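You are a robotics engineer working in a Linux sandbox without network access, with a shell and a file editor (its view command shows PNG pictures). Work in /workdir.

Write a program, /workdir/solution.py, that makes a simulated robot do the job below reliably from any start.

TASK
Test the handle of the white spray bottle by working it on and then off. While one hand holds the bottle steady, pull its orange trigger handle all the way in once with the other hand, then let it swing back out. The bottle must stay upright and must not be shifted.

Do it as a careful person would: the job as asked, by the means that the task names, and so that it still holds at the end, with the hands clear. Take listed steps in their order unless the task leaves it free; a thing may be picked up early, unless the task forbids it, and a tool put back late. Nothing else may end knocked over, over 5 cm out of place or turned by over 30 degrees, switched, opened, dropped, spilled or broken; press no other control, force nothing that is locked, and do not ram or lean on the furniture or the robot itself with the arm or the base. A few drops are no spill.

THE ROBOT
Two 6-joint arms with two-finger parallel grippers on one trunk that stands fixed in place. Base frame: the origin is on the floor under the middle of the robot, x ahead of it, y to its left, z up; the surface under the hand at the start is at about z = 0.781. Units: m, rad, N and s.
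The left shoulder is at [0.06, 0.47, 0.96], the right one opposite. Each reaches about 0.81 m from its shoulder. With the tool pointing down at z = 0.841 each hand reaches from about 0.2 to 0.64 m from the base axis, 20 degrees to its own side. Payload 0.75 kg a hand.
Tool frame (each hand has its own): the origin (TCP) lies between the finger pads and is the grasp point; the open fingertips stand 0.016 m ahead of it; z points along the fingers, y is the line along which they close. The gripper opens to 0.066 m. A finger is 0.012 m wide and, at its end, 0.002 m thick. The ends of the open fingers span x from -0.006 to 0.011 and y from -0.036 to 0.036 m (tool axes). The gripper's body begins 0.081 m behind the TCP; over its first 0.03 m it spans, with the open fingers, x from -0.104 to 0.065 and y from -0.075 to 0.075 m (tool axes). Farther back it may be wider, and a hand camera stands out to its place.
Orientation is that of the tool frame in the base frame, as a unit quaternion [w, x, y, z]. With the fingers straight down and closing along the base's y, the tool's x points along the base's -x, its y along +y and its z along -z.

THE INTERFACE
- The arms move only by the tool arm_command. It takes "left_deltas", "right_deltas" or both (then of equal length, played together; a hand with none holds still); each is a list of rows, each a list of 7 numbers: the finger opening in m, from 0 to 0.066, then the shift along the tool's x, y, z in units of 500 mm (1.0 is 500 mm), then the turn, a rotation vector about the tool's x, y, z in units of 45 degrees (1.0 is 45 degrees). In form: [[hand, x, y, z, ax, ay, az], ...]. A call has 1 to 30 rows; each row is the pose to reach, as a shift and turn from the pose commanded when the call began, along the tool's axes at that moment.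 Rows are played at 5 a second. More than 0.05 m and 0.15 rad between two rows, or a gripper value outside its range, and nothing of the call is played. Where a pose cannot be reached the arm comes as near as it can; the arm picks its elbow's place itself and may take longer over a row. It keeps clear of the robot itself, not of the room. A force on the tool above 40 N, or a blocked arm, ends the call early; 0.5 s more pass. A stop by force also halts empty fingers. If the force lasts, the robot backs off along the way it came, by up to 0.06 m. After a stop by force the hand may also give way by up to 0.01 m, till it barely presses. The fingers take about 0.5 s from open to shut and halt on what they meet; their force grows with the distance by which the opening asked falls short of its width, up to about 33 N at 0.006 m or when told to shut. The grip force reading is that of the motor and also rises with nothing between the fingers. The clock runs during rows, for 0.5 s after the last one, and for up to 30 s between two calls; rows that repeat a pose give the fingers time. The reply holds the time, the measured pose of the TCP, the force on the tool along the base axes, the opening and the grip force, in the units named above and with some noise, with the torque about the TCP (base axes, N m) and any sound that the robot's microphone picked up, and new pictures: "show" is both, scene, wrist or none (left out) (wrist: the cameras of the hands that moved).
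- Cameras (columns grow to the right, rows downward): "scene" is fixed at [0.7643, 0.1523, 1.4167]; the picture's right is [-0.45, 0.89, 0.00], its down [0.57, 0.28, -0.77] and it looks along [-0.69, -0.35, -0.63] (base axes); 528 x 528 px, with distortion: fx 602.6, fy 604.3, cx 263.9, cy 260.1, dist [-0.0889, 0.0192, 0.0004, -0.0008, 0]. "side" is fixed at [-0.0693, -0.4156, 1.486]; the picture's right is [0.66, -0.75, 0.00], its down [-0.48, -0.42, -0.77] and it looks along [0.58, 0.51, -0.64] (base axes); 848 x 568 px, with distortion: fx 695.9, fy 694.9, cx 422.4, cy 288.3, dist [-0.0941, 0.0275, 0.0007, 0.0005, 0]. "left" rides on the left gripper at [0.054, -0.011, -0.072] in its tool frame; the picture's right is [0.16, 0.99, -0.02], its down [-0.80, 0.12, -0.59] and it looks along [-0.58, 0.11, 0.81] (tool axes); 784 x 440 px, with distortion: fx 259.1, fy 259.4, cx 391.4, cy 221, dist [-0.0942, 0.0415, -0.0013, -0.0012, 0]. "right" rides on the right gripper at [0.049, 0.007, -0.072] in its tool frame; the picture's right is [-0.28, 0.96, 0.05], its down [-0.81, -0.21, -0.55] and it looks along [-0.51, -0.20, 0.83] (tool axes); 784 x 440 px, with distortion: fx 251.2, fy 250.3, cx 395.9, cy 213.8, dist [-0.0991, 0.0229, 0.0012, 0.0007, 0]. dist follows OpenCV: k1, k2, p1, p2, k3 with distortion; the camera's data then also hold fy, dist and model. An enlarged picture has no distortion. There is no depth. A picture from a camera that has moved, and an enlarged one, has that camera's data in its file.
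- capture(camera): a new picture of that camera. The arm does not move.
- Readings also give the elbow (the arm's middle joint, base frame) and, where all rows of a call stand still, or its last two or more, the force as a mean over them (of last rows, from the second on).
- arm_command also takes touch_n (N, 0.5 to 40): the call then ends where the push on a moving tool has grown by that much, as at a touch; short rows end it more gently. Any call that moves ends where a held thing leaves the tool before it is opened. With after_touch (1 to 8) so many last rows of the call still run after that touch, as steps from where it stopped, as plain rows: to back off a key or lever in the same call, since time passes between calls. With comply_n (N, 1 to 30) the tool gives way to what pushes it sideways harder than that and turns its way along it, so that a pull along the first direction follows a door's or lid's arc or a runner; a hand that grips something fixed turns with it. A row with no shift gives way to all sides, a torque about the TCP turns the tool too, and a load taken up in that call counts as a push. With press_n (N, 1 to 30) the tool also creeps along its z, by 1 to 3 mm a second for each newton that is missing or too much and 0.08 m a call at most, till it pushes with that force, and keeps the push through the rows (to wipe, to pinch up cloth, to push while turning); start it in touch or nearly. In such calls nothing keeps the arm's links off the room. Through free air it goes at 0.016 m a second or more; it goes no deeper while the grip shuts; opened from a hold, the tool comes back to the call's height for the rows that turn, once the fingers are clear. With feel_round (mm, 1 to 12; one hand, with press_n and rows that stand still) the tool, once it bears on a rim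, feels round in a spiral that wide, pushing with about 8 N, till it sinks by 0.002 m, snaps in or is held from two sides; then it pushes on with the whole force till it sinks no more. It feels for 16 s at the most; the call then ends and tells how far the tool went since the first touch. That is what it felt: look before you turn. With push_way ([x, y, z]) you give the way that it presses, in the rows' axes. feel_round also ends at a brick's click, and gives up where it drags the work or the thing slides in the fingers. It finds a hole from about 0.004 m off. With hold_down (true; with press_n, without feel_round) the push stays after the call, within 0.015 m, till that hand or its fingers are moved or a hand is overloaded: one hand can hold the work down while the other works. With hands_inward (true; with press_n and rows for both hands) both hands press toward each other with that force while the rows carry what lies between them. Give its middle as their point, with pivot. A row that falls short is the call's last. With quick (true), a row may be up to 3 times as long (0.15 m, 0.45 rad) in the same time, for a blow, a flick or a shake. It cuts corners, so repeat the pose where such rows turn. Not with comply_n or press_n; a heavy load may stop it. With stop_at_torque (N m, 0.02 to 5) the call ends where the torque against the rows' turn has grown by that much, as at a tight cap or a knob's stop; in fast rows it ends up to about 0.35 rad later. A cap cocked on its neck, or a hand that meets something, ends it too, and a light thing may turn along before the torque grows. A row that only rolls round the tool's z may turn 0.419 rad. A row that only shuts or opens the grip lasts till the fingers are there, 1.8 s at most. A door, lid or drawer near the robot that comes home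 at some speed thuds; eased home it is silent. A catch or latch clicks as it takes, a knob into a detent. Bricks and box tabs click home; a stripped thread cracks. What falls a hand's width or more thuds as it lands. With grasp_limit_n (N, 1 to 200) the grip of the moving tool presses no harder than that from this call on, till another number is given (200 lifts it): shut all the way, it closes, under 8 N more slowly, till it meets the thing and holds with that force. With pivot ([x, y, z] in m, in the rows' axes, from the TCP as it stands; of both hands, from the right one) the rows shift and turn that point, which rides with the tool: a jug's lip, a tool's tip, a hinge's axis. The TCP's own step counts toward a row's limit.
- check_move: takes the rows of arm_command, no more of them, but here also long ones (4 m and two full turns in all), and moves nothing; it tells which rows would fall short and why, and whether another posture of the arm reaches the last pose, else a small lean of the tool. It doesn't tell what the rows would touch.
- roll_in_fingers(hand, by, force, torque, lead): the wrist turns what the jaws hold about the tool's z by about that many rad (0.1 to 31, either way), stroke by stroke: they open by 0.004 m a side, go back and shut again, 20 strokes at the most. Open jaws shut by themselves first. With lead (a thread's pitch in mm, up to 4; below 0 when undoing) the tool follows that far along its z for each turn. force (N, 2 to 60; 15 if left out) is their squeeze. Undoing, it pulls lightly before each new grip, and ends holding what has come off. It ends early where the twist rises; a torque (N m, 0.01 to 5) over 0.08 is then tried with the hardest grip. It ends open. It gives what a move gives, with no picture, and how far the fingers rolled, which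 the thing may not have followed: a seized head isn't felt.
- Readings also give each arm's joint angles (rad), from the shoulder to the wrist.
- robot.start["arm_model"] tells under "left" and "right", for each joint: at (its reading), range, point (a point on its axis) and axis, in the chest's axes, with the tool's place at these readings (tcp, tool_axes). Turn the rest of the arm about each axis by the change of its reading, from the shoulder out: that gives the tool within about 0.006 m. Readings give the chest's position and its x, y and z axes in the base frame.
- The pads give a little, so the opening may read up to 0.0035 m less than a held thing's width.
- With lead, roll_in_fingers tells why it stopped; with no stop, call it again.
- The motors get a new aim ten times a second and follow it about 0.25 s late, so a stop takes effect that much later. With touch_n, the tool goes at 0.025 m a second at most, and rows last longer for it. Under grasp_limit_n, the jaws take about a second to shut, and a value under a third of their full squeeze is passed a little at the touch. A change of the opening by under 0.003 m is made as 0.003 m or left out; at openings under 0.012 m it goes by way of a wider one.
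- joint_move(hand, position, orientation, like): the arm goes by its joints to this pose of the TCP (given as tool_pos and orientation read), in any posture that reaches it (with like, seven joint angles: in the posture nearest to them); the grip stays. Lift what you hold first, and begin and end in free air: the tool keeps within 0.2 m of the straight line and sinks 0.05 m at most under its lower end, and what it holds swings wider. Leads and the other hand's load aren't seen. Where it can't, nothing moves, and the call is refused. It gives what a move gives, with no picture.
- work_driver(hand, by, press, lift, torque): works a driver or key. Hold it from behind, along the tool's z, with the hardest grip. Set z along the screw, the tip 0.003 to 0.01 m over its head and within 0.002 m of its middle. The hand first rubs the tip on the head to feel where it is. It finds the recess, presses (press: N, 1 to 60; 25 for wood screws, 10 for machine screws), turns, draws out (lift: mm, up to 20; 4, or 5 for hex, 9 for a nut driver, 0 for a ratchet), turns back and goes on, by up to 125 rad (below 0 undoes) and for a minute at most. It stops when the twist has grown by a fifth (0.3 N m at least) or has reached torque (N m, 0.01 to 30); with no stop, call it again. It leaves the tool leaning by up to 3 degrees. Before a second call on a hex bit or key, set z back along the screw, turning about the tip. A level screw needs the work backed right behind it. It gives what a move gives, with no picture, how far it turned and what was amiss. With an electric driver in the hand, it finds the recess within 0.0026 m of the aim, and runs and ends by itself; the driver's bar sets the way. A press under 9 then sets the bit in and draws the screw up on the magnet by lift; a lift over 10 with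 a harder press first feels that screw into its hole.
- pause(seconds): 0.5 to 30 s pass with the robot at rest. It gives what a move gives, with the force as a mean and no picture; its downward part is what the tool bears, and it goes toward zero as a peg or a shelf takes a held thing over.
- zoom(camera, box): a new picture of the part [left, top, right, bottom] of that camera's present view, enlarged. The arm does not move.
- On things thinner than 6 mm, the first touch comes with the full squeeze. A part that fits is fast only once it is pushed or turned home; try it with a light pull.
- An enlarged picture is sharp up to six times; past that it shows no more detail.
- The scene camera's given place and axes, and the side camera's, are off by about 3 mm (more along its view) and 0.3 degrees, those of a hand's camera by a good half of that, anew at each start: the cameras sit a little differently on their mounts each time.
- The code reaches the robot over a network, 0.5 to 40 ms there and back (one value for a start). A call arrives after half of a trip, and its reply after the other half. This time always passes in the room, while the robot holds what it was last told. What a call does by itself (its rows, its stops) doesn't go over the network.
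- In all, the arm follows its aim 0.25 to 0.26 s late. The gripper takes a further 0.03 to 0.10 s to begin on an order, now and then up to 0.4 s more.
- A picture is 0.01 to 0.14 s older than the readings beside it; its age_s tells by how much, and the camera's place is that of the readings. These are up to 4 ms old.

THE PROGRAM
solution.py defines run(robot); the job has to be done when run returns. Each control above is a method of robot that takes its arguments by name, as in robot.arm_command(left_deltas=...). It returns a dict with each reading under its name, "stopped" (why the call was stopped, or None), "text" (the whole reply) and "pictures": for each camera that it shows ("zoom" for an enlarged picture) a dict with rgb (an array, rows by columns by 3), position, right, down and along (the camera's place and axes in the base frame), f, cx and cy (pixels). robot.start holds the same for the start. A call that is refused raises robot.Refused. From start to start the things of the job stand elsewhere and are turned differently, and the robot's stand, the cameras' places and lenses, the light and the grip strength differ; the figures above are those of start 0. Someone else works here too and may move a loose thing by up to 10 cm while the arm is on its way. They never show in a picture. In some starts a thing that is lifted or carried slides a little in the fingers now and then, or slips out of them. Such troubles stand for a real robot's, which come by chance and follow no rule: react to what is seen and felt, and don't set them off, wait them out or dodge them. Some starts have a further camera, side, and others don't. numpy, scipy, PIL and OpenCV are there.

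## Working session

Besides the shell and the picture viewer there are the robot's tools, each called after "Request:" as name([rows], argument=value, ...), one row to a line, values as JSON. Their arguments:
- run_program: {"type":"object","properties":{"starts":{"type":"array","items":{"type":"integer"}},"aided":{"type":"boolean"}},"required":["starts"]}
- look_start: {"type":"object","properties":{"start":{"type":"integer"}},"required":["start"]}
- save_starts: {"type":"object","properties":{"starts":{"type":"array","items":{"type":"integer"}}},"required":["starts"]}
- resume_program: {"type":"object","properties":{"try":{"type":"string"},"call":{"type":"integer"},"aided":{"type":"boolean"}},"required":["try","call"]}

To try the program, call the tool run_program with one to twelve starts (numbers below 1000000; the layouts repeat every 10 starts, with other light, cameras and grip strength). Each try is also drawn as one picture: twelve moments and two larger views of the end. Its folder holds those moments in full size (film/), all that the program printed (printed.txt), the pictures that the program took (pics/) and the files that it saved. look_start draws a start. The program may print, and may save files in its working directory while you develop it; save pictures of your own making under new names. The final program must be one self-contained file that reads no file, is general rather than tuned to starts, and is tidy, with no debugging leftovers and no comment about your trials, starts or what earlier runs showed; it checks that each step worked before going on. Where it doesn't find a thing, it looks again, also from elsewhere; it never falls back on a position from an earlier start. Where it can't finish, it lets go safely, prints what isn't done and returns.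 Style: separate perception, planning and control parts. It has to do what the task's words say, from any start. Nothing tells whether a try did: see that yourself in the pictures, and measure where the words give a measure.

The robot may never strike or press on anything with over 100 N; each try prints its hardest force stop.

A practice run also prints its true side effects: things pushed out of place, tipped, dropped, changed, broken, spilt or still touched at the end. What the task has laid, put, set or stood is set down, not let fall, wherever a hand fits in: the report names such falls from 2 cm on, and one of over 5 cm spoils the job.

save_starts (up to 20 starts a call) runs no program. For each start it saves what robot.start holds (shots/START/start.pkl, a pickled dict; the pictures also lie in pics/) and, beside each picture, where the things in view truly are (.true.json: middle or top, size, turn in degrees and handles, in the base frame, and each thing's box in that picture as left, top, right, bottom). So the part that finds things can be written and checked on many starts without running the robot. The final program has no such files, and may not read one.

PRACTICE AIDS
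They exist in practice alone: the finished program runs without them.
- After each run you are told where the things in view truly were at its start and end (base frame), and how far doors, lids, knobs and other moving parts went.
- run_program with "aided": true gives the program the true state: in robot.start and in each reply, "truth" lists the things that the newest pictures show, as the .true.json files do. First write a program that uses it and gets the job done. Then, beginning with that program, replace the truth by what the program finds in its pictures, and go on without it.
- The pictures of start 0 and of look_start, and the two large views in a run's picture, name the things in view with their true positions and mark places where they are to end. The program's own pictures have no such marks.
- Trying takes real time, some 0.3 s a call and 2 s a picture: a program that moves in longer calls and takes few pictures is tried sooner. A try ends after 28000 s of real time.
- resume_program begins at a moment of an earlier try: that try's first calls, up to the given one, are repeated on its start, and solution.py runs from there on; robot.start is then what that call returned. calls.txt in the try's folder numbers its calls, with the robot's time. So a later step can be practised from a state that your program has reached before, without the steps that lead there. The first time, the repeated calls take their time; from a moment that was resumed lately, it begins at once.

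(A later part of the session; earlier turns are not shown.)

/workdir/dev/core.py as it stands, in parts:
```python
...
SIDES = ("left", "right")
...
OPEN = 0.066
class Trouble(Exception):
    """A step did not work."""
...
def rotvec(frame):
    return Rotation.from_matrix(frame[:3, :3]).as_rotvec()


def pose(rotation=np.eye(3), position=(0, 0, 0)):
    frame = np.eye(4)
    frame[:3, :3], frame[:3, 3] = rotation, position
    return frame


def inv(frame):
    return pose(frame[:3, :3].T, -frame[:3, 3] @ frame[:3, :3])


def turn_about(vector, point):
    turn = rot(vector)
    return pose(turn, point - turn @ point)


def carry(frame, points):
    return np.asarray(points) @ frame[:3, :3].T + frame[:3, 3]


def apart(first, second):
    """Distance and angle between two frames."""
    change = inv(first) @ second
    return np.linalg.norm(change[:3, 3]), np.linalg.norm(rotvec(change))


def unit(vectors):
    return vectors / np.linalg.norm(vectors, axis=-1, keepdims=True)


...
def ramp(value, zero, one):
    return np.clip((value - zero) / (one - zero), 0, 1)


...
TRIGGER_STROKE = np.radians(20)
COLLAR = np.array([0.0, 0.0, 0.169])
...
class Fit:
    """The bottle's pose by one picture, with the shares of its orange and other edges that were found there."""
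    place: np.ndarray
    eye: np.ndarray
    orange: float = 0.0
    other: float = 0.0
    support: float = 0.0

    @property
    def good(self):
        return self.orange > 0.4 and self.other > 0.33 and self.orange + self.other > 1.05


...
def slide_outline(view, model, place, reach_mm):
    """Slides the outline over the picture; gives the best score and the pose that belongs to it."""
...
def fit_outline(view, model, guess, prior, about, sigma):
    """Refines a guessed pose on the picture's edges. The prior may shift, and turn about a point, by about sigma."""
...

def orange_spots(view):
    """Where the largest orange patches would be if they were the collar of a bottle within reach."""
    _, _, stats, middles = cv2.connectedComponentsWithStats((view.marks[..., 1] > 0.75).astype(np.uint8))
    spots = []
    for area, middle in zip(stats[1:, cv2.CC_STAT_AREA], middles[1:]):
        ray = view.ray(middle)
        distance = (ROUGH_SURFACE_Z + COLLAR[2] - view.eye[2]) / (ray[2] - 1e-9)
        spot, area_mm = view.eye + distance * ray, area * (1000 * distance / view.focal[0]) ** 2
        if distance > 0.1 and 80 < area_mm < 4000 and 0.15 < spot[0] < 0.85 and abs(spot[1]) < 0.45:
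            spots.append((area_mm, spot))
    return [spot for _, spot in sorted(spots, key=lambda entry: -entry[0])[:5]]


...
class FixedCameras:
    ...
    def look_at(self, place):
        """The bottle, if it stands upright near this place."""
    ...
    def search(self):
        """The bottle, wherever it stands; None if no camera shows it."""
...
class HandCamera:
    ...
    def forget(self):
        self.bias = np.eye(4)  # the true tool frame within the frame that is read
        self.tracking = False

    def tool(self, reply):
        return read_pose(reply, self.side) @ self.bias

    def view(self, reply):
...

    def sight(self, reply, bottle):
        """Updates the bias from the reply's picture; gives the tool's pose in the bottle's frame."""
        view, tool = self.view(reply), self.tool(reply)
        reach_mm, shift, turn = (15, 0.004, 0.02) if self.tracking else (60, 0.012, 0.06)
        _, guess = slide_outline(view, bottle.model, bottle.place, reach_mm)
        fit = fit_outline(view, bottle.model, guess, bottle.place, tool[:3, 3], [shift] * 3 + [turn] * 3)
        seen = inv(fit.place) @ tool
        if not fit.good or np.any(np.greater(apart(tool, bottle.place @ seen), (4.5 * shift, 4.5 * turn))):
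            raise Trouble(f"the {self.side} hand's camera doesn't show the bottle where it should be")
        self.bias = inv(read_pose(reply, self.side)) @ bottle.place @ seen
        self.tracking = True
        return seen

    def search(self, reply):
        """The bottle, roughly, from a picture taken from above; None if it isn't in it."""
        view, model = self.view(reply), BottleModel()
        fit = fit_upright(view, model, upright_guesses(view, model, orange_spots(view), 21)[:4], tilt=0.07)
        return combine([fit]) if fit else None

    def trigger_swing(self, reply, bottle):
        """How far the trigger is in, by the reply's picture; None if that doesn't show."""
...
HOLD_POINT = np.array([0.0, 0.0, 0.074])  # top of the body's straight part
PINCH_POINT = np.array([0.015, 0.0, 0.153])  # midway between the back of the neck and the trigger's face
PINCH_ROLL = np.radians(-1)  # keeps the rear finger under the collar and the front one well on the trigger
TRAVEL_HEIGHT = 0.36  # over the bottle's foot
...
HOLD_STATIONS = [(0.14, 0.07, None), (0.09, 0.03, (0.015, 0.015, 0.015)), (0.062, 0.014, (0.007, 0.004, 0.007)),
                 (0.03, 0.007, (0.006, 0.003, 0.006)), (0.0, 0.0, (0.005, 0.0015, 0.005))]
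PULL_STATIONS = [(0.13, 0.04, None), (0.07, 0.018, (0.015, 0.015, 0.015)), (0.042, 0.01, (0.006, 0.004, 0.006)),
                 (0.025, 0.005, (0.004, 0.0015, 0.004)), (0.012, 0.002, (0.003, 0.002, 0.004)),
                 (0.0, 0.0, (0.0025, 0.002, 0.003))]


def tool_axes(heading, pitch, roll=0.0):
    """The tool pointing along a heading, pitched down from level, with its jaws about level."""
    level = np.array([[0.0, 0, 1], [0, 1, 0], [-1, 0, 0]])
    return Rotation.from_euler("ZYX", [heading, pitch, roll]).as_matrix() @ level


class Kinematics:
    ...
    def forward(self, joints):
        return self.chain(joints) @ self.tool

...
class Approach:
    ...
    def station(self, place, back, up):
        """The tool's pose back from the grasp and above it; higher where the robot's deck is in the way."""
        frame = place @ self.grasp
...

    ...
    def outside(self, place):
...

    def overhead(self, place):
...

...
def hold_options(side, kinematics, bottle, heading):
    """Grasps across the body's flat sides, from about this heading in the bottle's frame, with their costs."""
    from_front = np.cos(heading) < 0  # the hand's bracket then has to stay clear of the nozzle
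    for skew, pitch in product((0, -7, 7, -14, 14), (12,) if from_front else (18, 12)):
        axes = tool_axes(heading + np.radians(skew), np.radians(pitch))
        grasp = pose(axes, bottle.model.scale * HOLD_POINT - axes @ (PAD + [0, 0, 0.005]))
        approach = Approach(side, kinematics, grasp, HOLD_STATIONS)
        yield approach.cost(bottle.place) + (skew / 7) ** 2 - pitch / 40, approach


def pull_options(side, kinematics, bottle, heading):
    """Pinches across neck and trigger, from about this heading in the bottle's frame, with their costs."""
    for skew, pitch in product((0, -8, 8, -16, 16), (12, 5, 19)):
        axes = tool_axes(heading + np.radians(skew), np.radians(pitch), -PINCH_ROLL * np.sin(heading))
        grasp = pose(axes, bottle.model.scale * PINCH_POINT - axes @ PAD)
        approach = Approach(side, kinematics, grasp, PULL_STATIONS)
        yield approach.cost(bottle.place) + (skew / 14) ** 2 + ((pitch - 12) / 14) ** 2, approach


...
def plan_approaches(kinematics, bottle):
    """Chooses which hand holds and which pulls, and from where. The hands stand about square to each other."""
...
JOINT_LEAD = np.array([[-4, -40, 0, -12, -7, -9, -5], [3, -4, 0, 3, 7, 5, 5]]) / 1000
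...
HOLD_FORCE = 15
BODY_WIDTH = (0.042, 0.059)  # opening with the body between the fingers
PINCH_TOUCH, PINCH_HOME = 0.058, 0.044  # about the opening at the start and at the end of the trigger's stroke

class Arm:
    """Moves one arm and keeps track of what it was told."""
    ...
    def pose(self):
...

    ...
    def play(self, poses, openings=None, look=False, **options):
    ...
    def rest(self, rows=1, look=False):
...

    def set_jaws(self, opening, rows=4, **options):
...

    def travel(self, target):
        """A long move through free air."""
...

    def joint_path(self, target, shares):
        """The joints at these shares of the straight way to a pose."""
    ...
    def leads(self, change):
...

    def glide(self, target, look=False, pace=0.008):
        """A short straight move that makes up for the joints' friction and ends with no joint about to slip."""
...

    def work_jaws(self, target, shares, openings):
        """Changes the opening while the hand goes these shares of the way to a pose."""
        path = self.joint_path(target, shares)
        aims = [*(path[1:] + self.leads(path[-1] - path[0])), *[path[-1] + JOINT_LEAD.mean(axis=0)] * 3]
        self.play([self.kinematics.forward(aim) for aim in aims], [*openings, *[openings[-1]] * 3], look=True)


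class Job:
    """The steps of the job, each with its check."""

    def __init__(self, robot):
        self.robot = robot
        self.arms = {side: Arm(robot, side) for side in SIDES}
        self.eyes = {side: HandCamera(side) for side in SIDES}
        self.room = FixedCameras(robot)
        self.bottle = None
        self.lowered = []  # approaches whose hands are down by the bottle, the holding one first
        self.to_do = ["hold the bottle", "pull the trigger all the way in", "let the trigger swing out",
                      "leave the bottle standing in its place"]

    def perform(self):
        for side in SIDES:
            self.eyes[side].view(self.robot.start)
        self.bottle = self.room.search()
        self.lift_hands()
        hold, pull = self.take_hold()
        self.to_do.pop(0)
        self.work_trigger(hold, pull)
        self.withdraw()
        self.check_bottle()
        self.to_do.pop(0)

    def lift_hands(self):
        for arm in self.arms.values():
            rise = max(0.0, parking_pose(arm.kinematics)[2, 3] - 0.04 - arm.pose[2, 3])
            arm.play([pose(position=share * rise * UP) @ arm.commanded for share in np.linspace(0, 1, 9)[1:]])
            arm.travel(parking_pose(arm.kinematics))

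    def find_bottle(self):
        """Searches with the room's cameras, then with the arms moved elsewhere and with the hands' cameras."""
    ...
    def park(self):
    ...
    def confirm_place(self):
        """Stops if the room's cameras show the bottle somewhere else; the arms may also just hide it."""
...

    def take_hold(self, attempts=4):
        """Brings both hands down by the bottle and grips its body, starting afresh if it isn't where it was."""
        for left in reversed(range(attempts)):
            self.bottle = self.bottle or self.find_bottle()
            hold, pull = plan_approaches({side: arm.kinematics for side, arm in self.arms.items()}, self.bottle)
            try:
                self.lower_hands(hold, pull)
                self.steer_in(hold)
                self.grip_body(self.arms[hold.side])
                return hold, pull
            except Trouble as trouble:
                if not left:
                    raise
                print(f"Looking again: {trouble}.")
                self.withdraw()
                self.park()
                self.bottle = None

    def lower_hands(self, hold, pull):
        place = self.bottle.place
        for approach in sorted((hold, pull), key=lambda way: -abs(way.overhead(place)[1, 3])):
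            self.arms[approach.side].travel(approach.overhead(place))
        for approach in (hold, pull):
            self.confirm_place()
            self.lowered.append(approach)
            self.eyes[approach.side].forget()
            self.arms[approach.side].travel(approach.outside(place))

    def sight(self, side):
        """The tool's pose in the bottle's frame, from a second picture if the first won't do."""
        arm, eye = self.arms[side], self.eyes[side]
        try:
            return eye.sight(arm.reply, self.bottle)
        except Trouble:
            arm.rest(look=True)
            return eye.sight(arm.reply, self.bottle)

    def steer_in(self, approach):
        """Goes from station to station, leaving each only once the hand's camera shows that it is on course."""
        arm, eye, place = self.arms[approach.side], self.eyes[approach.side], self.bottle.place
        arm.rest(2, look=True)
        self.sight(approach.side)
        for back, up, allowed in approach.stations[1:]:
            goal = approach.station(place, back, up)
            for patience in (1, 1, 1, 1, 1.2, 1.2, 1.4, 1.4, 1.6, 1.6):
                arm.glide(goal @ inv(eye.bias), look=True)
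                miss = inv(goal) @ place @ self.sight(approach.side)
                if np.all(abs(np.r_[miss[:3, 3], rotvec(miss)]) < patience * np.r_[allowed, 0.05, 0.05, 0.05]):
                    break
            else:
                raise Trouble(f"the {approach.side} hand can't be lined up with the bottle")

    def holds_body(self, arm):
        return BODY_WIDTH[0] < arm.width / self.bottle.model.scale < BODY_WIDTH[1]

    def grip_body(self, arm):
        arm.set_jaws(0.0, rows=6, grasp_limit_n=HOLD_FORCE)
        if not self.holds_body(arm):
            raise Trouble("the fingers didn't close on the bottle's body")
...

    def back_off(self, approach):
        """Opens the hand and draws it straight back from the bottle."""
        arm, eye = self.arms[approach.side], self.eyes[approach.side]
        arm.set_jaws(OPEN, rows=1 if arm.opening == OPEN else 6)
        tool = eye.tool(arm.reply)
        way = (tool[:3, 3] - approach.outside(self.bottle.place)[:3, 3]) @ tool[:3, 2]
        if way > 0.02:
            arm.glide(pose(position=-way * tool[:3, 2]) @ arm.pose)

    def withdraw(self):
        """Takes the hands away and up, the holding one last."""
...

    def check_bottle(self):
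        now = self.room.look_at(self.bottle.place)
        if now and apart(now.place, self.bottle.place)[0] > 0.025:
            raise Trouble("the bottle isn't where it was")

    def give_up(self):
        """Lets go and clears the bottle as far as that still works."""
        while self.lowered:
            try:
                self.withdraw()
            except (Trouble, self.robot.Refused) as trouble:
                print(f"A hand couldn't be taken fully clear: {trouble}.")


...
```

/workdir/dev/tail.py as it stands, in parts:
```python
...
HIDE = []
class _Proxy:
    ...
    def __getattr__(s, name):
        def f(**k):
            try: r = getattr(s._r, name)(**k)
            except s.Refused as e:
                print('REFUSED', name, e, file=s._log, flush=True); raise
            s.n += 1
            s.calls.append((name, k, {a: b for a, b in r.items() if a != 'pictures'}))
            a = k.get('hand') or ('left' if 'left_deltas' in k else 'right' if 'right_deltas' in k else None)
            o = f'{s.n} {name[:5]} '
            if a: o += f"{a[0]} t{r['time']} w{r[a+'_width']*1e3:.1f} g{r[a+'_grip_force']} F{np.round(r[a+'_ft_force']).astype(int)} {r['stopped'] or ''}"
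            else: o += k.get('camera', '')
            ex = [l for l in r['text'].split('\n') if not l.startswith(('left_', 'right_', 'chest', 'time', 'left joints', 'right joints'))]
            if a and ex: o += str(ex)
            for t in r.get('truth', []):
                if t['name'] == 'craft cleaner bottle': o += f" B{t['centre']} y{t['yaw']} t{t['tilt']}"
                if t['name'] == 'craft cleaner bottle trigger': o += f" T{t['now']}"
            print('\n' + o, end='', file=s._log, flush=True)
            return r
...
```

```bash
cd /workdir && python - <<'E'
s=open('dev/core.py').read()
old=s[s.index("        view, tool = self.view(reply), self.tool(reply)\n"):s.index("            raise Trouble(f\"the {self.side} hand's camera doesn't show")]
new='''        view, tool = self.view(reply), self.tool(reply)
        reach_mm, shift, turn = (15, 0.004, 0.02) if self.tracking else (60, 0.012, 0.06)
        _, guess = slide_outline(view, bottle.model, bottle.place, reach_mm)
        fit = max((fit_outline(view, bottle.model, start, bottle.place, tool[:3, 3], [shift] * 3 + [turn] * 3)
                   for start in look_alikes(view, guess, shift, turn)), key=lambda fit: fit.support)
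        seen = inv(fit.place) @ tool
        if not fit.good or np.any(np.greater(apart(tool, bottle.place @ seen), (4.5 * shift, 4.5 * turn))):
'''
s=s.replace(old,new)
s=s.replace('''def orange_spots(view):''','''def look_alikes(view, place, shift, turn):
    """A pose and its neighbours with the collar at the same pixel: nearer, farther and leaning either way."""
    ray = unit(carry(place, COLLAR) - view.eye)
    return [pose(position=farther * shift * ray) @ turn_about(lean * turn * ray, view.eye) @ place
            for farther, lean in ((0, 0), (1, 0), (-1, 0), (0, 1), (0, -1))]


def orange_spots(view):''')
s=s.replace("    support: float = 0.0\n","    support: float = -np.inf\n")
open('dev/core.py','w').write(s)
E
time python dev/ev2.py 006_start2 006_start3 007_start11 007_start14 007_start17 | sed -E 's/( [01])+ / /g'; python dev/t3.py $(seq 0 19) | cut -d'|' -f1-5 | sed 's/||.*//'
```

```text
006_start2 l 16 2 2 (0.99) | 12 2 (1.32) | 2 (1.38)
006_start2 r sw18 sw0 (1.39) | sw18 sw0 (1.39) | sw18 sw0 (1.38)
006_start3 l sw20 sw0 (1.33) | 3 2 sw19 sw0 (1.10) | sw20 sw0 (1.35)
006_start3 r (1.31) | (1.44) | (1.44)
007_start11 l 2 sw18 sw0 (1.20) | 3 sw18 sw0 (1.37) | sw18 sw0 (1.32)
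007_start11 r 3 2 (1.21) | 3 3 2 2 (1.25) | 4 2 2 (1.38)
007_start14 l sw18 sw0 (1.53) | sw18 sw0 (1.51) | sw17 sw0 (1.55)
007_start14 r 2 2 (1.18) | 3 2 (1.23) | 13 9 3 (1.15)
007_start17 l 2 2 (1.19) | 2 2 (1.15) | 2 2 (0.86)
007_start17 r 4 sw18 sw0 (1.28) | 5 2 sw18 sw0 (1.15) | 2 2 sw18 sw0 (1.63)
0 | scene 2 2mm/7d > 7mm/0d 0.89 0.84 1s | side 4 7mm/7d > 5mm/0d 0.98 0.74 1s  
1 | scene 5 12mm/8d > 6mm/1d 0.77 0.65 1s | right 3 21mm/8d > 22mm/5d 0.64 0.63 1s | side 2 13mm/8d > 3mm/0d 1.00 0.75 1s  |
2 | scene 3 8mm/7d > 8mm/1d 1.00 0.73 1s | right 5 22mm/13d > 14mm/2d 0.96 0.53 1s | side 5 12mm/7d > 7mm/0d 0.94 0.74 1s  |
3 | scene 3 10mm/2d > 10mm/1d 0.94 0.69 1s | side 3 10mm/2d > 5mm/0d 0.98 0.77 1s  
4 | scene 3 16mm/10d > 8mm/1d 0.99 0.82 1s | side 1 13mm/10d > 5mm/0d 0.99 0.85 0s  
5 | scene 3 11mm/7d > 7mm/0d 0.93 0.68 1s | side 3 9mm/7d > 12mm/0d 0.97 0.70 1s  
6 | scene 3 11mm/8d > 7mm/0d 0.79 0.70 1s | right 2 15mm/8d > 9mm/5d 1.00 0.65 1s | side 3 13mm/8d > 4mm/0d 1.00 0.64 1s  |
7 | scene 2 10mm/7d > 5mm/0d 0.97 0.72 1s | right 5 20mm/7d > 11mm/3d 0.93 0.55 1s | side 3 11mm/7d > 6mm/0d 0.97 0.64 1s  |
8 | scene 3 14mm/3d > 6mm/0d 1.00 0.84 1s | right 2 25mm/17d > 11mm/3d 0.97 0.41 1s | side 3 19mm/3d > 3mm/0d 0.98 0.69 1s  |
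9 | scene 3 7mm/10d > 3mm/0d 0.95 0.70 1s | side 3 22mm/10d > 6mm/0d 0.99 0.77 1s  
10 | scene 1 8mm/7d > 6mm/0d 0.68 0.73 0s | left 4 7mm/7d > 6mm/2d 1.00 0.68 1s | side 3 4mm/7d > 4mm/0d 0.95 0.80 1s  |
11 | scene 1 11mm/8d > 6mm/0d 0.98 0.74 0s | side 3 12mm/8d > 3mm/0d 1.00 0.71 1s  
12 | scene 3 8mm/7d > 5mm/0d 1.00 0.72 1s | right 5 22mm/13d > 18mm/3d 0.93 0.51 1s | side 3 6mm/7d > 4mm/1d 0.99 0.79 1s  |
13 | scene 3 10mm/2d > 8mm/0d 1.00 0.82 1s | side 3 10mm/2d > 1mm/1d 0.98 0.80 1s  
14 | scene 3 14mm/10d > 10mm/1d 0.93 0.57 1s | side 3 14mm/10d > 6mm/1d 0.99 0.75 1s  
15 | scene 3 15mm/7d > 9mm/0d 0.99 0.73 1s | side 3 6mm/7d > 4mm/1d 0.98 0.75 1s  
16 | scene 3 12mm/8d > 4mm/0d 0.95 0.81 1s | right 4 17mm/8d > 13mm/3d 0.96 0.54 1s | side 1 13mm/8d > 5mm/0d 0.99 0.74 0s  |
17 | scene 2 8mm/7d > 5mm/0d 0.98 0.82 1s | side 5 10mm/7d > 4mm/1d 0.97 0.58 1s  
18 | scene 3 19mm/3d > 10mm/0d 0.99 0.75 1s | right 5 21mm/17d > 5mm/6d 0.97 0.89 1s | left 2 13mm/3d > 11mm/5d 0.98 0.66 1s | side 4 18mm/3d > 5mm/0d 0.98 0.81 1s  
19 | scene 3 4mm/10d > 5mm/0d 1.00 0.70 1s | side 2 6mm/10d > 3mm/0d 0.94 0.78 1s  
real	1m13.563s
user	2m18.463s
sys	0m0.772s
```

```bash
cd /workdir && python - <<'E'
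s=open('dev/core.py').read()
a=s.index("        fit = max((fit_outline(view, bottle.model, start");b=s.index("        seen = inv(fit.place) @ tool")
s=s[:a]+"        fit = fit_outline(view, bottle.model, guess, bottle.place, tool[:3, 3], [shift] * 3 + [turn] * 3)\n"+s[b:]
s=s[:s.index("def look_alikes")]+s[s.index("def orange_spots"):]
s=s.replace("    support: float = -np.inf\n","    support: float = 0.0\n")
s=s.replace('PINCH_POINT = np.array([0.015, 0.0, 0.153])','PINCH_POINT = np.array([0.015, 0.0, 0.1515])')
a=s.index("PINCH_ROLL = ");s=s[:a]+s[s.index("\n",a)+1:]
s=s.replace("np.radians(pitch), -PINCH_ROLL * np.sin(heading))","np.radians(pitch))")
s=s.replace("def tool_axes(heading, pitch, roll=0.0):","def tool_axes(heading, pitch):").replace('from_euler("ZYX", [heading, pitch, roll])','from_euler("ZY", [heading, pitch])').replace("with its jaws about level","with its jaws level")
s=s.replace("(0.03, 0.007, (0.006, 0.003, 0.006)), (0.0, 0.0, (0.005, 0.0015, 0.005))]","(0.03, 0.007, (0.007, 0.003, 0.006)), (0.0, 0.0, (0.006, 0.0018, 0.005))]")
s=s.replace("""(0.025, 0.005, (0.004, 0.0015, 0.004)), (0.012, 0.002, (0.003, 0.002, 0.004)),
                 (0.0, 0.0, (0.0025, 0.002, 0.003))]""","""(0.025, 0.005, (0.005, 0.002, 0.004)), (0.012, 0.002, (0.0045, 0.002, 0.004)),
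                 (0.0, 0.0, (0.003, 0.002, 0.003))]""")

a=s.index("    def perform(self):");b=s.index("    def lift_hands(self):")
s=s[:a]+'''    def perform(self, attempts=4):
        for side in SIDES:
            self.eyes[side].view(self.robot.start)
        self.bottle = self.room.search()
        self.lift_hands()
        for left in reversed(range(attempts)):
            self.bottle = self.bottle or self.find_bottle()
            hold, pull = plan_approaches({side: arm.kinematics for side, arm in self.arms.items()}, self.bottle)
            try:
                self.lower_hands(hold, pull)
                self.take_hold(hold)
                open_pose = self.pull_trigger(hold, pull)
                break
            except Trouble as trouble:
                if not left:
                    raise
                print(f"Starting afresh, because {trouble}.")
                self.withdraw()
                self.park()
                self.bottle = None
        self.to_do.pop(0)
        self.let_trigger_out(pull, open_pose)
        self.to_do.pop(0)
        self.withdraw()
        self.check_bottle()
        self.to_do.pop(0)

'''+s[b:]
s=s.replace('''["hold the bottle", "pull the trigger all the way in", "let the trigger swing out",
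                      "leave the bottle standing in its place"]''','''["pull the trigger all the way in with the bottle held", "let the trigger swing out",
                      "leave the bottle standing in its place"]''')
a=s.index("    def take_hold(self, attempts=4):");b=s.index("    def lower_hands(")
s=s[:a]+s[b:]
a=s.index("    def lower_hands(");b=s.index("    def back_off(")
s=s[:a]+'''    def lower_hands(self, hold, pull):
        """Brings both hands down beside the bottle, until each sees it with its own camera."""
        place = self.bottle.place
        for approach in sorted((hold, pull), key=lambda way: -abs(way.overhead(place)[1, 3])):
            self.arms[approach.side].travel(approach.overhead(place))
        for approach in (hold, pull):
            self.confirm_place()
            self.lowered.append(approach)
            self.eyes[approach.side].forget()
            self.arms[approach.side].travel(approach.outside(place))
        self.confirm_place()
        for side in (pull.side, hold.side):
            self.arms[side].rest(2, look=True)
            self.sight(side)

    def sight(self, side):
        """The tool's pose in the bottle's frame, from a second picture if the first won't do."""
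        arm, eye = self.arms[side], self.eyes[side]
        try:
            return eye.sight(arm.reply, self.bottle)
        except Trouble:
            arm.rest(look=True)
            return eye.sight(arm.reply, self.bottle, leeway=1.5)

    def steer_in(self, approach):
        """Goes from station to station, leaving each only once the hand's camera shows that it is on course."""
        arm, eye, place = self.arms[approach.side], self.eyes[approach.side], self.bottle.place
        for back, up, allowed in approach.stations[1:]:
            goal = approach.station(place, back, up)
            for patience in (1, 1, 1, 1, 1.2, 1.2, 1.4, 1.4, 1.6, 1.6):
                arm.glide(goal @ inv(eye.bias), look=True)
                miss = inv(goal) @ place @ self.sight(approach.side)
                if np.all(abs(np.r_[miss[:3, 3], rotvec(miss)]) < patience * np.r_[allowed, 0.05, 0.05, 0.04]):
                    break
            else:
                raise Trouble(f"the {approach.side} hand can't be lined up with the bottle")

    def check_hold(self, arm):
        if not BODY_WIDTH[0] < arm.width / self.bottle.model.scale < BODY_WIDTH[1]:
            raise Trouble(f"the bottle's body isn't between the fingers of the {arm.side} hand")

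    def take_hold(self, hold):
        arm = self.arms[hold.side]
        self.steer_in(hold)
        arm.set_jaws(0.0, rows=6, grasp_limit_n=HOLD_FORCE)
        self.check_hold(arm)

    def pull_trigger(self, hold, pull):
        """Shuts the jaws over neck and trigger, and gives the pose that the hand had while open.

        The hand follows by half the stroke, so that the rear finger stays on the neck without dragging it.
        """
        holder, arm, eye = self.arms[hold.side], self.arms[pull.side], self.eyes[pull.side]
        self.steer_in(pull)
        holder.rest()
        self.check_hold(holder)
        open_pose, scale = arm.pose, self.bottle.model.scale
        openings = np.arange(OPEN - 0.0035, PINCH_HOME - 0.015, -0.0035)
        follow = pose(position=[0, -np.sign(pull.grasp[0, 1]) * (PINCH_TOUCH - PINCH_HOME) / 2, 0])
        arm.work_jaws(open_pose @ follow, ramp(openings / scale, PINCH_TOUCH, PINCH_HOME), openings)
        swing = eye.trigger_swing(arm.reply, self.bottle)
        heard_home = "click" in arm.reply["text"]
        seen_home = swing is not None and swing > 0.8 * TRIGGER_STROKE
        felt_home = swing is None and abs(arm.width / scale - PINCH_HOME) < 0.005
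        if not (heard_home or seen_home or felt_home):
            raise Trouble("the trigger didn't go all the way in")
        return open_pose

    def let_trigger_out(self, pull, open_pose):
        arm, eye = self.arms[pull.side], self.eyes[pull.side]
        openings = np.linspace(arm.width, OPEN, 7)
        arm.work_jaws(open_pose, ramp(openings - arm.width, 0, PINCH_TOUCH - PINCH_HOME), openings)
        for _ in range(3):
            swing = eye.trigger_swing(arm.reply, self.bottle)
            if swing is not None and swing < 0.25 * TRIGGER_STROKE:
                return
            self.back_off(pull)
            arm.rest(look=True)
        raise Trouble("the trigger wasn't seen to swing back out")

'''+s[b:]
s=s.replace('''    def sight(self, reply, bottle):''','''    def sight(self, reply, bottle, leeway=1.0):''')
s=s.replace("reach_mm, shift, turn = (15, 0.004, 0.02) if self.tracking else (60, 0.012, 0.06)","reach_mm, shift, turn = leeway * np.array([15, 0.004, 0.02]) if self.tracking else (60, 0.012, 0.06)")
open('dev/core.py','w').write(s)
E
cat > dev/exp1.py <<'E'

_wj = Arm.work_jaws
def _work(self, target, shares, openings):
    if openings[-1] < openings[0]:
        import re
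        side = 1 if self.side == 'right' else -1
        with open('exp.txt', 'w') as f:
            rows = [[OPEN, d * 0.45 / 0.5, side * d * 0.89 / 0.5, 0, 0, 0, 0] for d in np.arange(0.01, 0.125, 0.01)]
            print(self.robot.check_move(**{self.side + '_deltas': rows})['text'][:260], file=f)
            for o in (0.058, 0.054, 0.05, 0.047, 0.044):
                self.set_jaws(o, rows=2)
                print(f'{o*1e3:.0f}: w{self.width*1e3:.1f} g{self.reply[self.side+"_grip_force"]}', [t['now'] for t in self.reply['truth'] if t['name'] == 'craft cleaner bottle trigger'], 'click' * ('click' in self.reply['text']), end=' | ', file=f)
        shares, openings = shares[-3:] * 0, openings[-3:]
    return _wj(self, target, shares, openings)
Arm.work_jaws = _work
E
sed -i "s/            if a: o += f/            if name == 'check_move': a = None\n            if a: o += f/" dev/tail.py; cat dev/core.py dev/tail.py dev/exp1.py > solution.py
```

```text
(no output)
```

Request:
run_program(starts=[11,24,28,38], aided=true)

```text
start 11: the program ran to its end; ended at 301 s after 152 calls; force stops 0; side effects: none; picture: runs/008_start11/film.png
truly, at the start (base frame, m): craft cleaner bottle middle [0.498, -0.012, 0.886], turned -88.0 degrees; craft cleaner bottle trigger middle [0.497, 0.019, 0.954], turned to -0.0 degrees (shut 0.0, open 20.0); banding wheel plate middle [0.674, 0.125, 0.814], turned to 0.0 degrees (shut 0.0, open 360.0); banding wheel middle [0.674, 0.125, 0.791], turned -115.0 degrees; craft dryer middle [0.642, 0.36, 0.803], turned -129.0 degrees
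truly, at the end (base frame, m): craft cleaner bottle middle [0.493, -0.009, 0.886], turned -88.0 degrees; craft cleaner bottle trigger middle [0.492, 0.022, 0.954], turned to -0.0 degrees (shut 0.0, open 20.0); bunny figurine middle [0.652, -0.158, 0.804], turned 96.0 degrees; lower palette sheet middle [0.692, -0.191, 0.774], its own corners [[0.558, -0.068, 0.777], [0.596, -0.33, 0.775], [0.819, -0.311, 0.774], [0.785, -0.033, 0.78]], 100% lying open; upper palette sheet middle [0.697, -0.198, 0.775], its own corners [[0.557, -0.074, 0.777], [0.616, -0.353, 0.78], [0.827, -0.324, 0.779], [0.784, -0.034, 0.781]], 100% lying open; banding wheel plate middle [0.674, 0.125, 0.814], turned to 0.0 degrees (shut 0.0, open 360.0)
truly, parts that move: craft cleaner bottle trigger turns from 0 (shut) to 20 (open) degrees: -0 at the start, -0 to 11.2 on the way, -0 at the end; banding wheel plate turns from 0 (shut) to 360 (open) degrees: 0 at the start, 0 to 0 on the way, 0 at the end; craft dryer switch slides from 0 (shut) to 12 (open) mm: 0 at the start, 0 to 0 on the way, 0 at the end
Starting afresh, because the left arm was stopped: stopped in row 1 (left hand): the held thing left the tool; the commanded pose is now the measured one.
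Starting afresh, because the left arm was stopped: stopped in row 1 (left hand): the held thing left the tool; the commanded pose is now the measured one.
Starting afresh, because the left arm was stopped: stopped in row 2 (left hand): the held thing left the tool; the commanded pose is now the measured one.
Stopped, because the left arm was stopped: stopped in row 2 (left hand): the held thing left the tool; the commanded pose is now the measured one. Not done: pull the trigger all the way in with the bottle held; let the trigger swing out; leave the bottle standing in its place.

start 24: the program ran to its end; ended at 282 s after 148 calls; force stops 0; side effects: none; picture: runs/008_start24/film.png
truly, at the start (base frame, m): craft cleaner bottle middle [0.549, 0.005, 0.885], turned -150.0 degrees; craft cleaner bottle trigger middle [0.575, 0.02, 0.953], turned to -0.0 degrees (shut 0.0, open 20.0); banding wheel plate middle [0.694, 0.123, 0.813], turned to 0.0 degrees (shut 0.0, open 360.0); banding wheel middle [0.694, 0.123, 0.789], turned -127.0 degrees
truly, at the end (base frame, m): craft cleaner bottle middle [0.551, 0.004, 0.885], turned -151.0 degrees; craft cleaner bottle trigger middle [0.578, 0.019, 0.953], turned to -0.0 degrees (shut 0.0, open 20.0); banding wheel plate middle [0.694, 0.123, 0.813], turned to 0.0 degrees (shut 0.0, open 360.0); banding wheel middle [0.694, 0.123, 0.789], turned -127.0 degrees
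truly, parts that move: craft cleaner bottle trigger turns from 0 (shut) to 20 (open) degrees: -0 at the start, -0 to 13.1 on the way, -0 at the end; banding wheel plate turns from 0 (shut) to 360 (open) degrees: 0 at the start, 0 to 0 on the way, 0 at the end; craft dryer switch slides from 0 (shut) to 12 (open) mm: 0 at the start, 0 to 0 on the way, 0 at the end
Starting afresh, because the left arm was stopped: stopped in row 2 (left hand): the held thing left the tool; the commanded pose is now the measured one.
Starting afresh, because the left arm was stopped: stopped in row 1 (left hand): the held thing left the tool; the commanded pose is now the measured one.
Starting afresh, because the left arm was stopped: stopped in row 2 (left hand): the held thing left the tool; the commanded pose is now the measured one.
Stopped, because the left arm was stopped: stopped in row 2 (left hand): the held thing left the tool; the commanded pose is now the measured one. Not done: pull the trigger all the way in with the bottle held; let the trigger swing out; leave the bottle standing in its place.

start 28: the program ran to its end; ended at 276 s after 151 calls; force stops 0; side effects: none; picture: runs/008_start28/film.png
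truly, at the start (base frame, m): craft cleaner bottle middle [0.493, -0.018, 0.883], turned 57.0 degrees; craft cleaner bottle trigger middle [0.476, -0.044, 0.951], turned to -0.0 degrees (shut 0.0, open 20.0)
truly, at the end (base frame, m): craft cleaner bottle middle [0.491, -0.022, 0.883], turned 58.0 degrees; craft cleaner bottle trigger middle [0.475, -0.048, 0.951], turned to -0.0 degrees (shut 0.0, open 20.0)
truly, parts that move: craft cleaner bottle trigger turns from 0 (shut) to 20 (open) degrees: -0 at the start, -0 to 15.5 on the way, -0 at the end; banding wheel plate turns from 0 (shut) to 360 (open) degrees: 0 at the start, 0 to 0 on the way, 0 at the end
Starting afresh, because the left arm was stopped: stopped in row 2 (left hand): the held thing left the tool; the commanded pose is now the measured one.
Starting afresh, because the left arm was stopped: stopped in row 2 (left hand): the held thing left the tool; the commanded pose is now the measured one.
Starting afresh, because the left arm was stopped: stopped in row 2 (left hand): the held thing left the tool; the commanded pose is now the measured one.
Stopped, because the left arm was stopped: stopped in row 2 (left hand): the held thing left the tool; the commanded pose is now the measured one. Not done: pull the trigger all the way in with the bottle held; let the trigger swing out; leave the bottle standing in its place.

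start 38: the program ran to its end; ended at 279 s after 153 calls; force stops 0; side effects: none; picture: runs/008_start38/film.png
truly, at the start (base frame, m): craft cleaner bottle middle [0.493, -0.018, 0.883], turned 57.0 degrees; craft cleaner bottle trigger middle [0.476, -0.044, 0.951], turned to -0.0 degrees (shut 0.0, open 20.0)
truly, at the end (base frame, m): craft cleaner bottle middle [0.492, -0.02, 0.883], turned 57.0 degrees; craft cleaner bottle trigger middle [0.475, -0.045, 0.951], turned to -0.0 degrees (shut 0.0, open 20.0)
truly, parts that move: craft cleaner bottle trigger turns from 0 (shut) to 20 (open) degrees: -0 at the start, -0 to 10.9 on the way, -0 at the end; banding wheel plate turns from 0 (shut) to 360 (open) degrees: 0 at the start, 0 to 0 on the way, 0 at the end
Starting afresh, because the left arm was stopped: stopped in row 1 (left hand): the held thing left the tool; the commanded pose is now the measured one.
Starting afresh, because the left arm was stopped: stopped in row 2 (left hand): the held thing left the tool; the commanded pose is now the measured one.
Starting afresh, because the left arm was stopped: stopped in row 2 (left hand): the held thing left the tool; the commanded pose is now the measured one.
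Stopped, because the left arm was stopped: stopped in row 2 (left hand): the held thing left the tool; the commanded pose is now the measured one. Not done: pull the trigger all the way in with the bottle held; let the trigger swing out; leave the bottle standing in its place.
```

```bash
cd /workdir && for d in runs/008*; do echo $d; cat $d/exp.txt; echo; grep SWING $d/log.txt | cut -c1-75; done
```

```text
runs/008_start11
every row is in reach
58: w59.4 g5.0 [1.3]  | 
runs/008_start24
left hand would fall short: row 11, 12 (row 11: the arm would meet the other arm; short by 0.007 m and 0.0 rad; no clear posture reaches the last pose from here)
58: w58.3 g4.6 [1.7]  | 
runs/008_start28
left hand would fall short: row 9, 10, 11, 12 (row 9: the arm would meet the other arm; short by 0.006 m and 0.0 rad; no clear posture reaches the last pose from here; it does with the tool turned by [-0.035, 0.035, -0.262] rad about the base axes)
58: w59.4 g4.5 [-0.0]  | 
runs/008_start38
left hand would fall short: row 9, 10, 11, 12 (row 9: the arm would meet the other arm; short by 0.006 m and 0.0 rad; no clear posture reaches the last pose from here; it does with the tool turned by [-0.035, 0.035, -0.262] rad about the base axes)
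58: w59.4 g5.0 [-0.0]  | 
```

```bash
cd /workdir && grep -h -B1 -A1 'left the tool' runs/008_start11/log.txt runs/008_start28/log.txt | sed -E 's/stopped in row.*one[^B]*/STOP /' | cut -c1-120 | head -8; grep -h 'left the tool' runs/008_*/log.txt | sed -E 's/.* (w[0-9.]+ g[0-9.]+).* (T[-0-9.]+).*/\1 \2/' | tr '\n' ';'; python - <<'E'
import pickle
o=pickle.load(open('/workdir/runs/008_start11/out.pkl','rb'))
r=[c[2] for c in o['calls'] if c[2].get('stopped')][0];print([k for k in r])
o=pickle.load(open('/workdir/runs/007_start11/out.pkl','rb'))
r=o['calls'][28][2];print({k:v for k,v in r.items() if not k.startswith(('left','right','chest','truth','text'))})
E
```

```text
32 arm_c l t52.9 w59.6 g5.1 F[-4  9  0]  B[0.498, -0.011, 0.886] y-88.0 t0 T0.5
33 arm_c l t54.1 w52.9 g7.0 F[-1  6  0] STOP B[0.497, -0.01, 0.887] y-88.0 t1 T8.6
34 arm_c l t56.4 w65.9 g0.0 F[-1  2  0]  B[0.498, -0.011, 0.887] y-88.0 t1 T-0.0
--
69 arm_c l t125.9 w59.2 g2.6 F[-7 11  1]  B[0.497, -0.01, 0.886] y-88.0 t0 T-0.0
70 arm_c l t127.0 w54.7 g4.3 F[-3  6 -1] STOP B[0.496, -0.01, 0.886] y-88.0 t0 T5.0
71 arm_c l t129.2 w66.1 g0.1 F[-1  4  0] ['heard: click'] B[0.496, -0.01, 0.887] y-88.0 t0 T-0.0
--
w52.9 g7.0 T8.6;w54.7 g4.3 T5.0;w49.7 g9.1 T11.2;w52.7 g6.9 T10.0;w58.6 g3.4 T-0.0;w55.1 g6.9 T7.7;w59.4 g4.1 T-0.0;w51.6 g9.0 T13.1;w53.8 g8.9 T6.6;w54.9 g6.9 T5.0;w53.9 g9.2 T6.4;w48.0 g12.7 T15.5;w53.1 g7.9 T7.9;w52.1 g8.7 T10.9;w53.5 g7.6 T7.9;w52.8 g7.9 T9.5;['stopped', 'text', 'time', 'left_tool_pos', 'left_orientation', 'left_ft_force', 'left_mean force', 'left_moment', 'left_width', 'left_grip_force', 'left_joint angles', 'left_elbow', 'right_tool_pos', 'right_orientation', 'right_ft_force', 'right_mean force', 'right_moment', 'right_width', 'right_grip_force', 'right_joint angles', 'right_elbow',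 "left joints allow a turn about the tool's z of", 'chest position', 'chest axes', 'stopped in row 1 (left hand)', 'truth']
{'stopped': None, 'time': 52.6, 'heard': 'click'}
```

```bash
cd /workdir && python - <<'E'
import pickle,glob
for d in sorted(glob.glob('runs/008*')):
    o=pickle.load(open(d+'/out.pkl','rb'));T0=0;out=[]
    for n,k,r in o['calls']:
        T=[t['now'] for t in r.get('truth',[]) if t['name']=='craft cleaner bottle trigger']
        if T and (abs(T[0]-T0)>3 or 'heard' in r): out.append(f"{T0:.0f}>{T[0]:.0f}{' '+r['heard'] if 'heard' in r else ''}")
        if T:T0=T[0]
    print(out)
E
```

```text
['0>9', '9>-0', '-0>5', '5>-0 click', '-0>3', '3>11 click', '11>-0', '1>10', '10>-0']
['-0>-0 click', '1>8 click', '8>-0', '-0>-0 click, click, click', '2>13 click', '13>-0']
['-0>7 click', '7>-0', '-0>5 click', '5>-0', '-0>6 click', '6>-0', '-0>16 click', '16>-0']
['-0>8', '8>-0', '0>11 click', '11>-0', '-0>8', '8>-0', '-0>10', '10>-0']
```

```bash
cd /workdir && python - <<'E'
s=open('dev/core.py').read()
a=s.index("    def work_jaws(");b=s.index("class Job:")
s=s[:a]+'''    def work_jaws(self, opening, target, stroke):
        """Changes the opening gradually; as it passes through the stroke (from, to), the hand moves to a pose."""
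        for left in reversed(range(6)):
            openings = np.linspace(min(self.width, OPEN), opening, 2 + int(abs(opening - self.width) / 0.0038))
            progress = ramp(openings, *stroke)
            path = self.joint_path(target, (progress[1:] - progress[0]) / max(1 - progress[0], 0.001))
            aims = [*(path[1:] + self.leads(path[-1] - path[0])), *[path[-1] + JOINT_LEAD.mean(axis=0)] * 3]
            try:
                self.play([self.kinematics.forward(aim) for aim in aims], [*openings[1:], *[opening] * 3], look=True)
                return
            except Trouble:
                # A lever that gives way between the fingers is reported like a thing that has slipped out.
                if not left or "held thing" not in self.reply["stopped"]:
                    raise


'''+s[b:]
a=s.index("    def check_hold(");b=s.index("        for _ in range(3):\n            swing")
s=s[:a]+'''    def check_hold(self, hold, reply):
        if not BODY_WIDTH[0] < reply[hold.side + "_width"] / self.bottle.model.scale < BODY_WIDTH[1]:
            raise Trouble(f"the bottle's body isn't between the fingers of the {hold.side} hand")

    def take_hold(self, hold):
        arm = self.arms[hold.side]
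        self.steer_in(hold)
        arm.set_jaws(0.0, rows=6, grasp_limit_n=HOLD_FORCE)
        self.check_hold(hold, arm.reply)

    def pull_trigger(self, hold, pull):
        """Shuts the jaws over neck and trigger, and gives the pose that the hand had while open.

        The hand follows by half the stroke, so that the rear finger stays on the neck without dragging it.
        """
        arm, eye = self.arms[pull.side], self.eyes[pull.side]
        self.steer_in(pull)
        self.check_hold(hold, arm.reply)
        open_pose = arm.pose
        touch, home = self.bottle.model.scale * PINCH_STROKE
        follow = pose(position=[0, np.sign(pull.grasp[0, 1]) * (home - touch) / 2, 0])
        arm.work_jaws(home - 0.014, open_pose @ follow, (touch, home))
        swing = eye.trigger_swing(arm.reply, self.bottle)
        seen_home = swing is not None and swing > 0.85 * TRIGGER_STROKE
        seen_short = swing is not None and swing < 0.7 * TRIGGER_STROKE
        felt_home = abs(arm.width - home) < 0.0055
        if seen_short or not (seen_home or felt_home):
            raise Trouble("the trigger didn't go all the way in")
        return open_pose

    def let_trigger_out(self, pull, open_pose):
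        arm, eye = self.arms[pull.side], self.eyes[pull.side]
        arm.work_jaws(OPEN, open_pose, (arm.width, arm.width + np.ptp(PINCH_STROKE)))
'''+s[b:]
s=s.replace("PINCH_TOUCH, PINCH_HOME = 0.058, 0.044  # about the opening at the start and at the end of the trigger's stroke","PINCH_STROKE = np.array([0.058, 0.044])  # about the opening at the start and at the end of the trigger's stroke")
a=s.index("    def check_bottle(");b=s.index("    def give_up(")
s=s[:a]+'''    def check_bottle(self):
        now = self.room.look_at(self.bottle.place)
        if not now:
            self.park()
            now = self.find_bottle()
        if apart(now.place, self.bottle.place)[0] > 0.03:
            raise Trouble("the bottle isn't where it was")

'''+s[b:]
open('dev/core.py','w').write(s)
E
cat > dev/exp2.py <<'E'

# fault injection by the start's hand position (only to vary between starts)
_run2 = run
def run(robot):
    t = [t for t in robot.start['truth'] if t['name'] == 'craft cleaner bottle'][0]
    mode = MODES[min(MODES, key=lambda k: abs(k[0] - t['centre'][0]) + abs(k[1] - t['yaw']) / 100)]
    print('mode', mode)
    if 'noside' in mode: HIDE.append('side')
    if 'noscene' in mode: HIDE.append('scene')
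    if 'moved' in mode:
        old = Job.lift_hands
        def lift(s):
            old(s); s.bottle = s.bottle or s.find_bottle(); s.bottle.place[:2, 3] += OFF
        Job.lift_hands = lift
    if 'blind' in mode: Job.confirm_place = lambda s: None
    if 'pretouch' in mode:
        wj = Arm.work_jaws
        def work(s, opening, *a):
            if opening < 0.05: s.set_jaws(0.057, rows=2)
            return wj(s, opening, *a)
        Arm.work_jaws = work
    _run2(robot)
OFF = [-0.03, 0.07]
MODES = {(0.365, -87): 'noside', (0.498, -88): 'noside pretouch', (0.526, 22): 'noside noscene', (0.549, -150): 'moved', (0.47, -13): 'moved blind'}
E
cat dev/core.py dev/tail.py dev/exp2.py > solution.py
```

```text
(no output)
```

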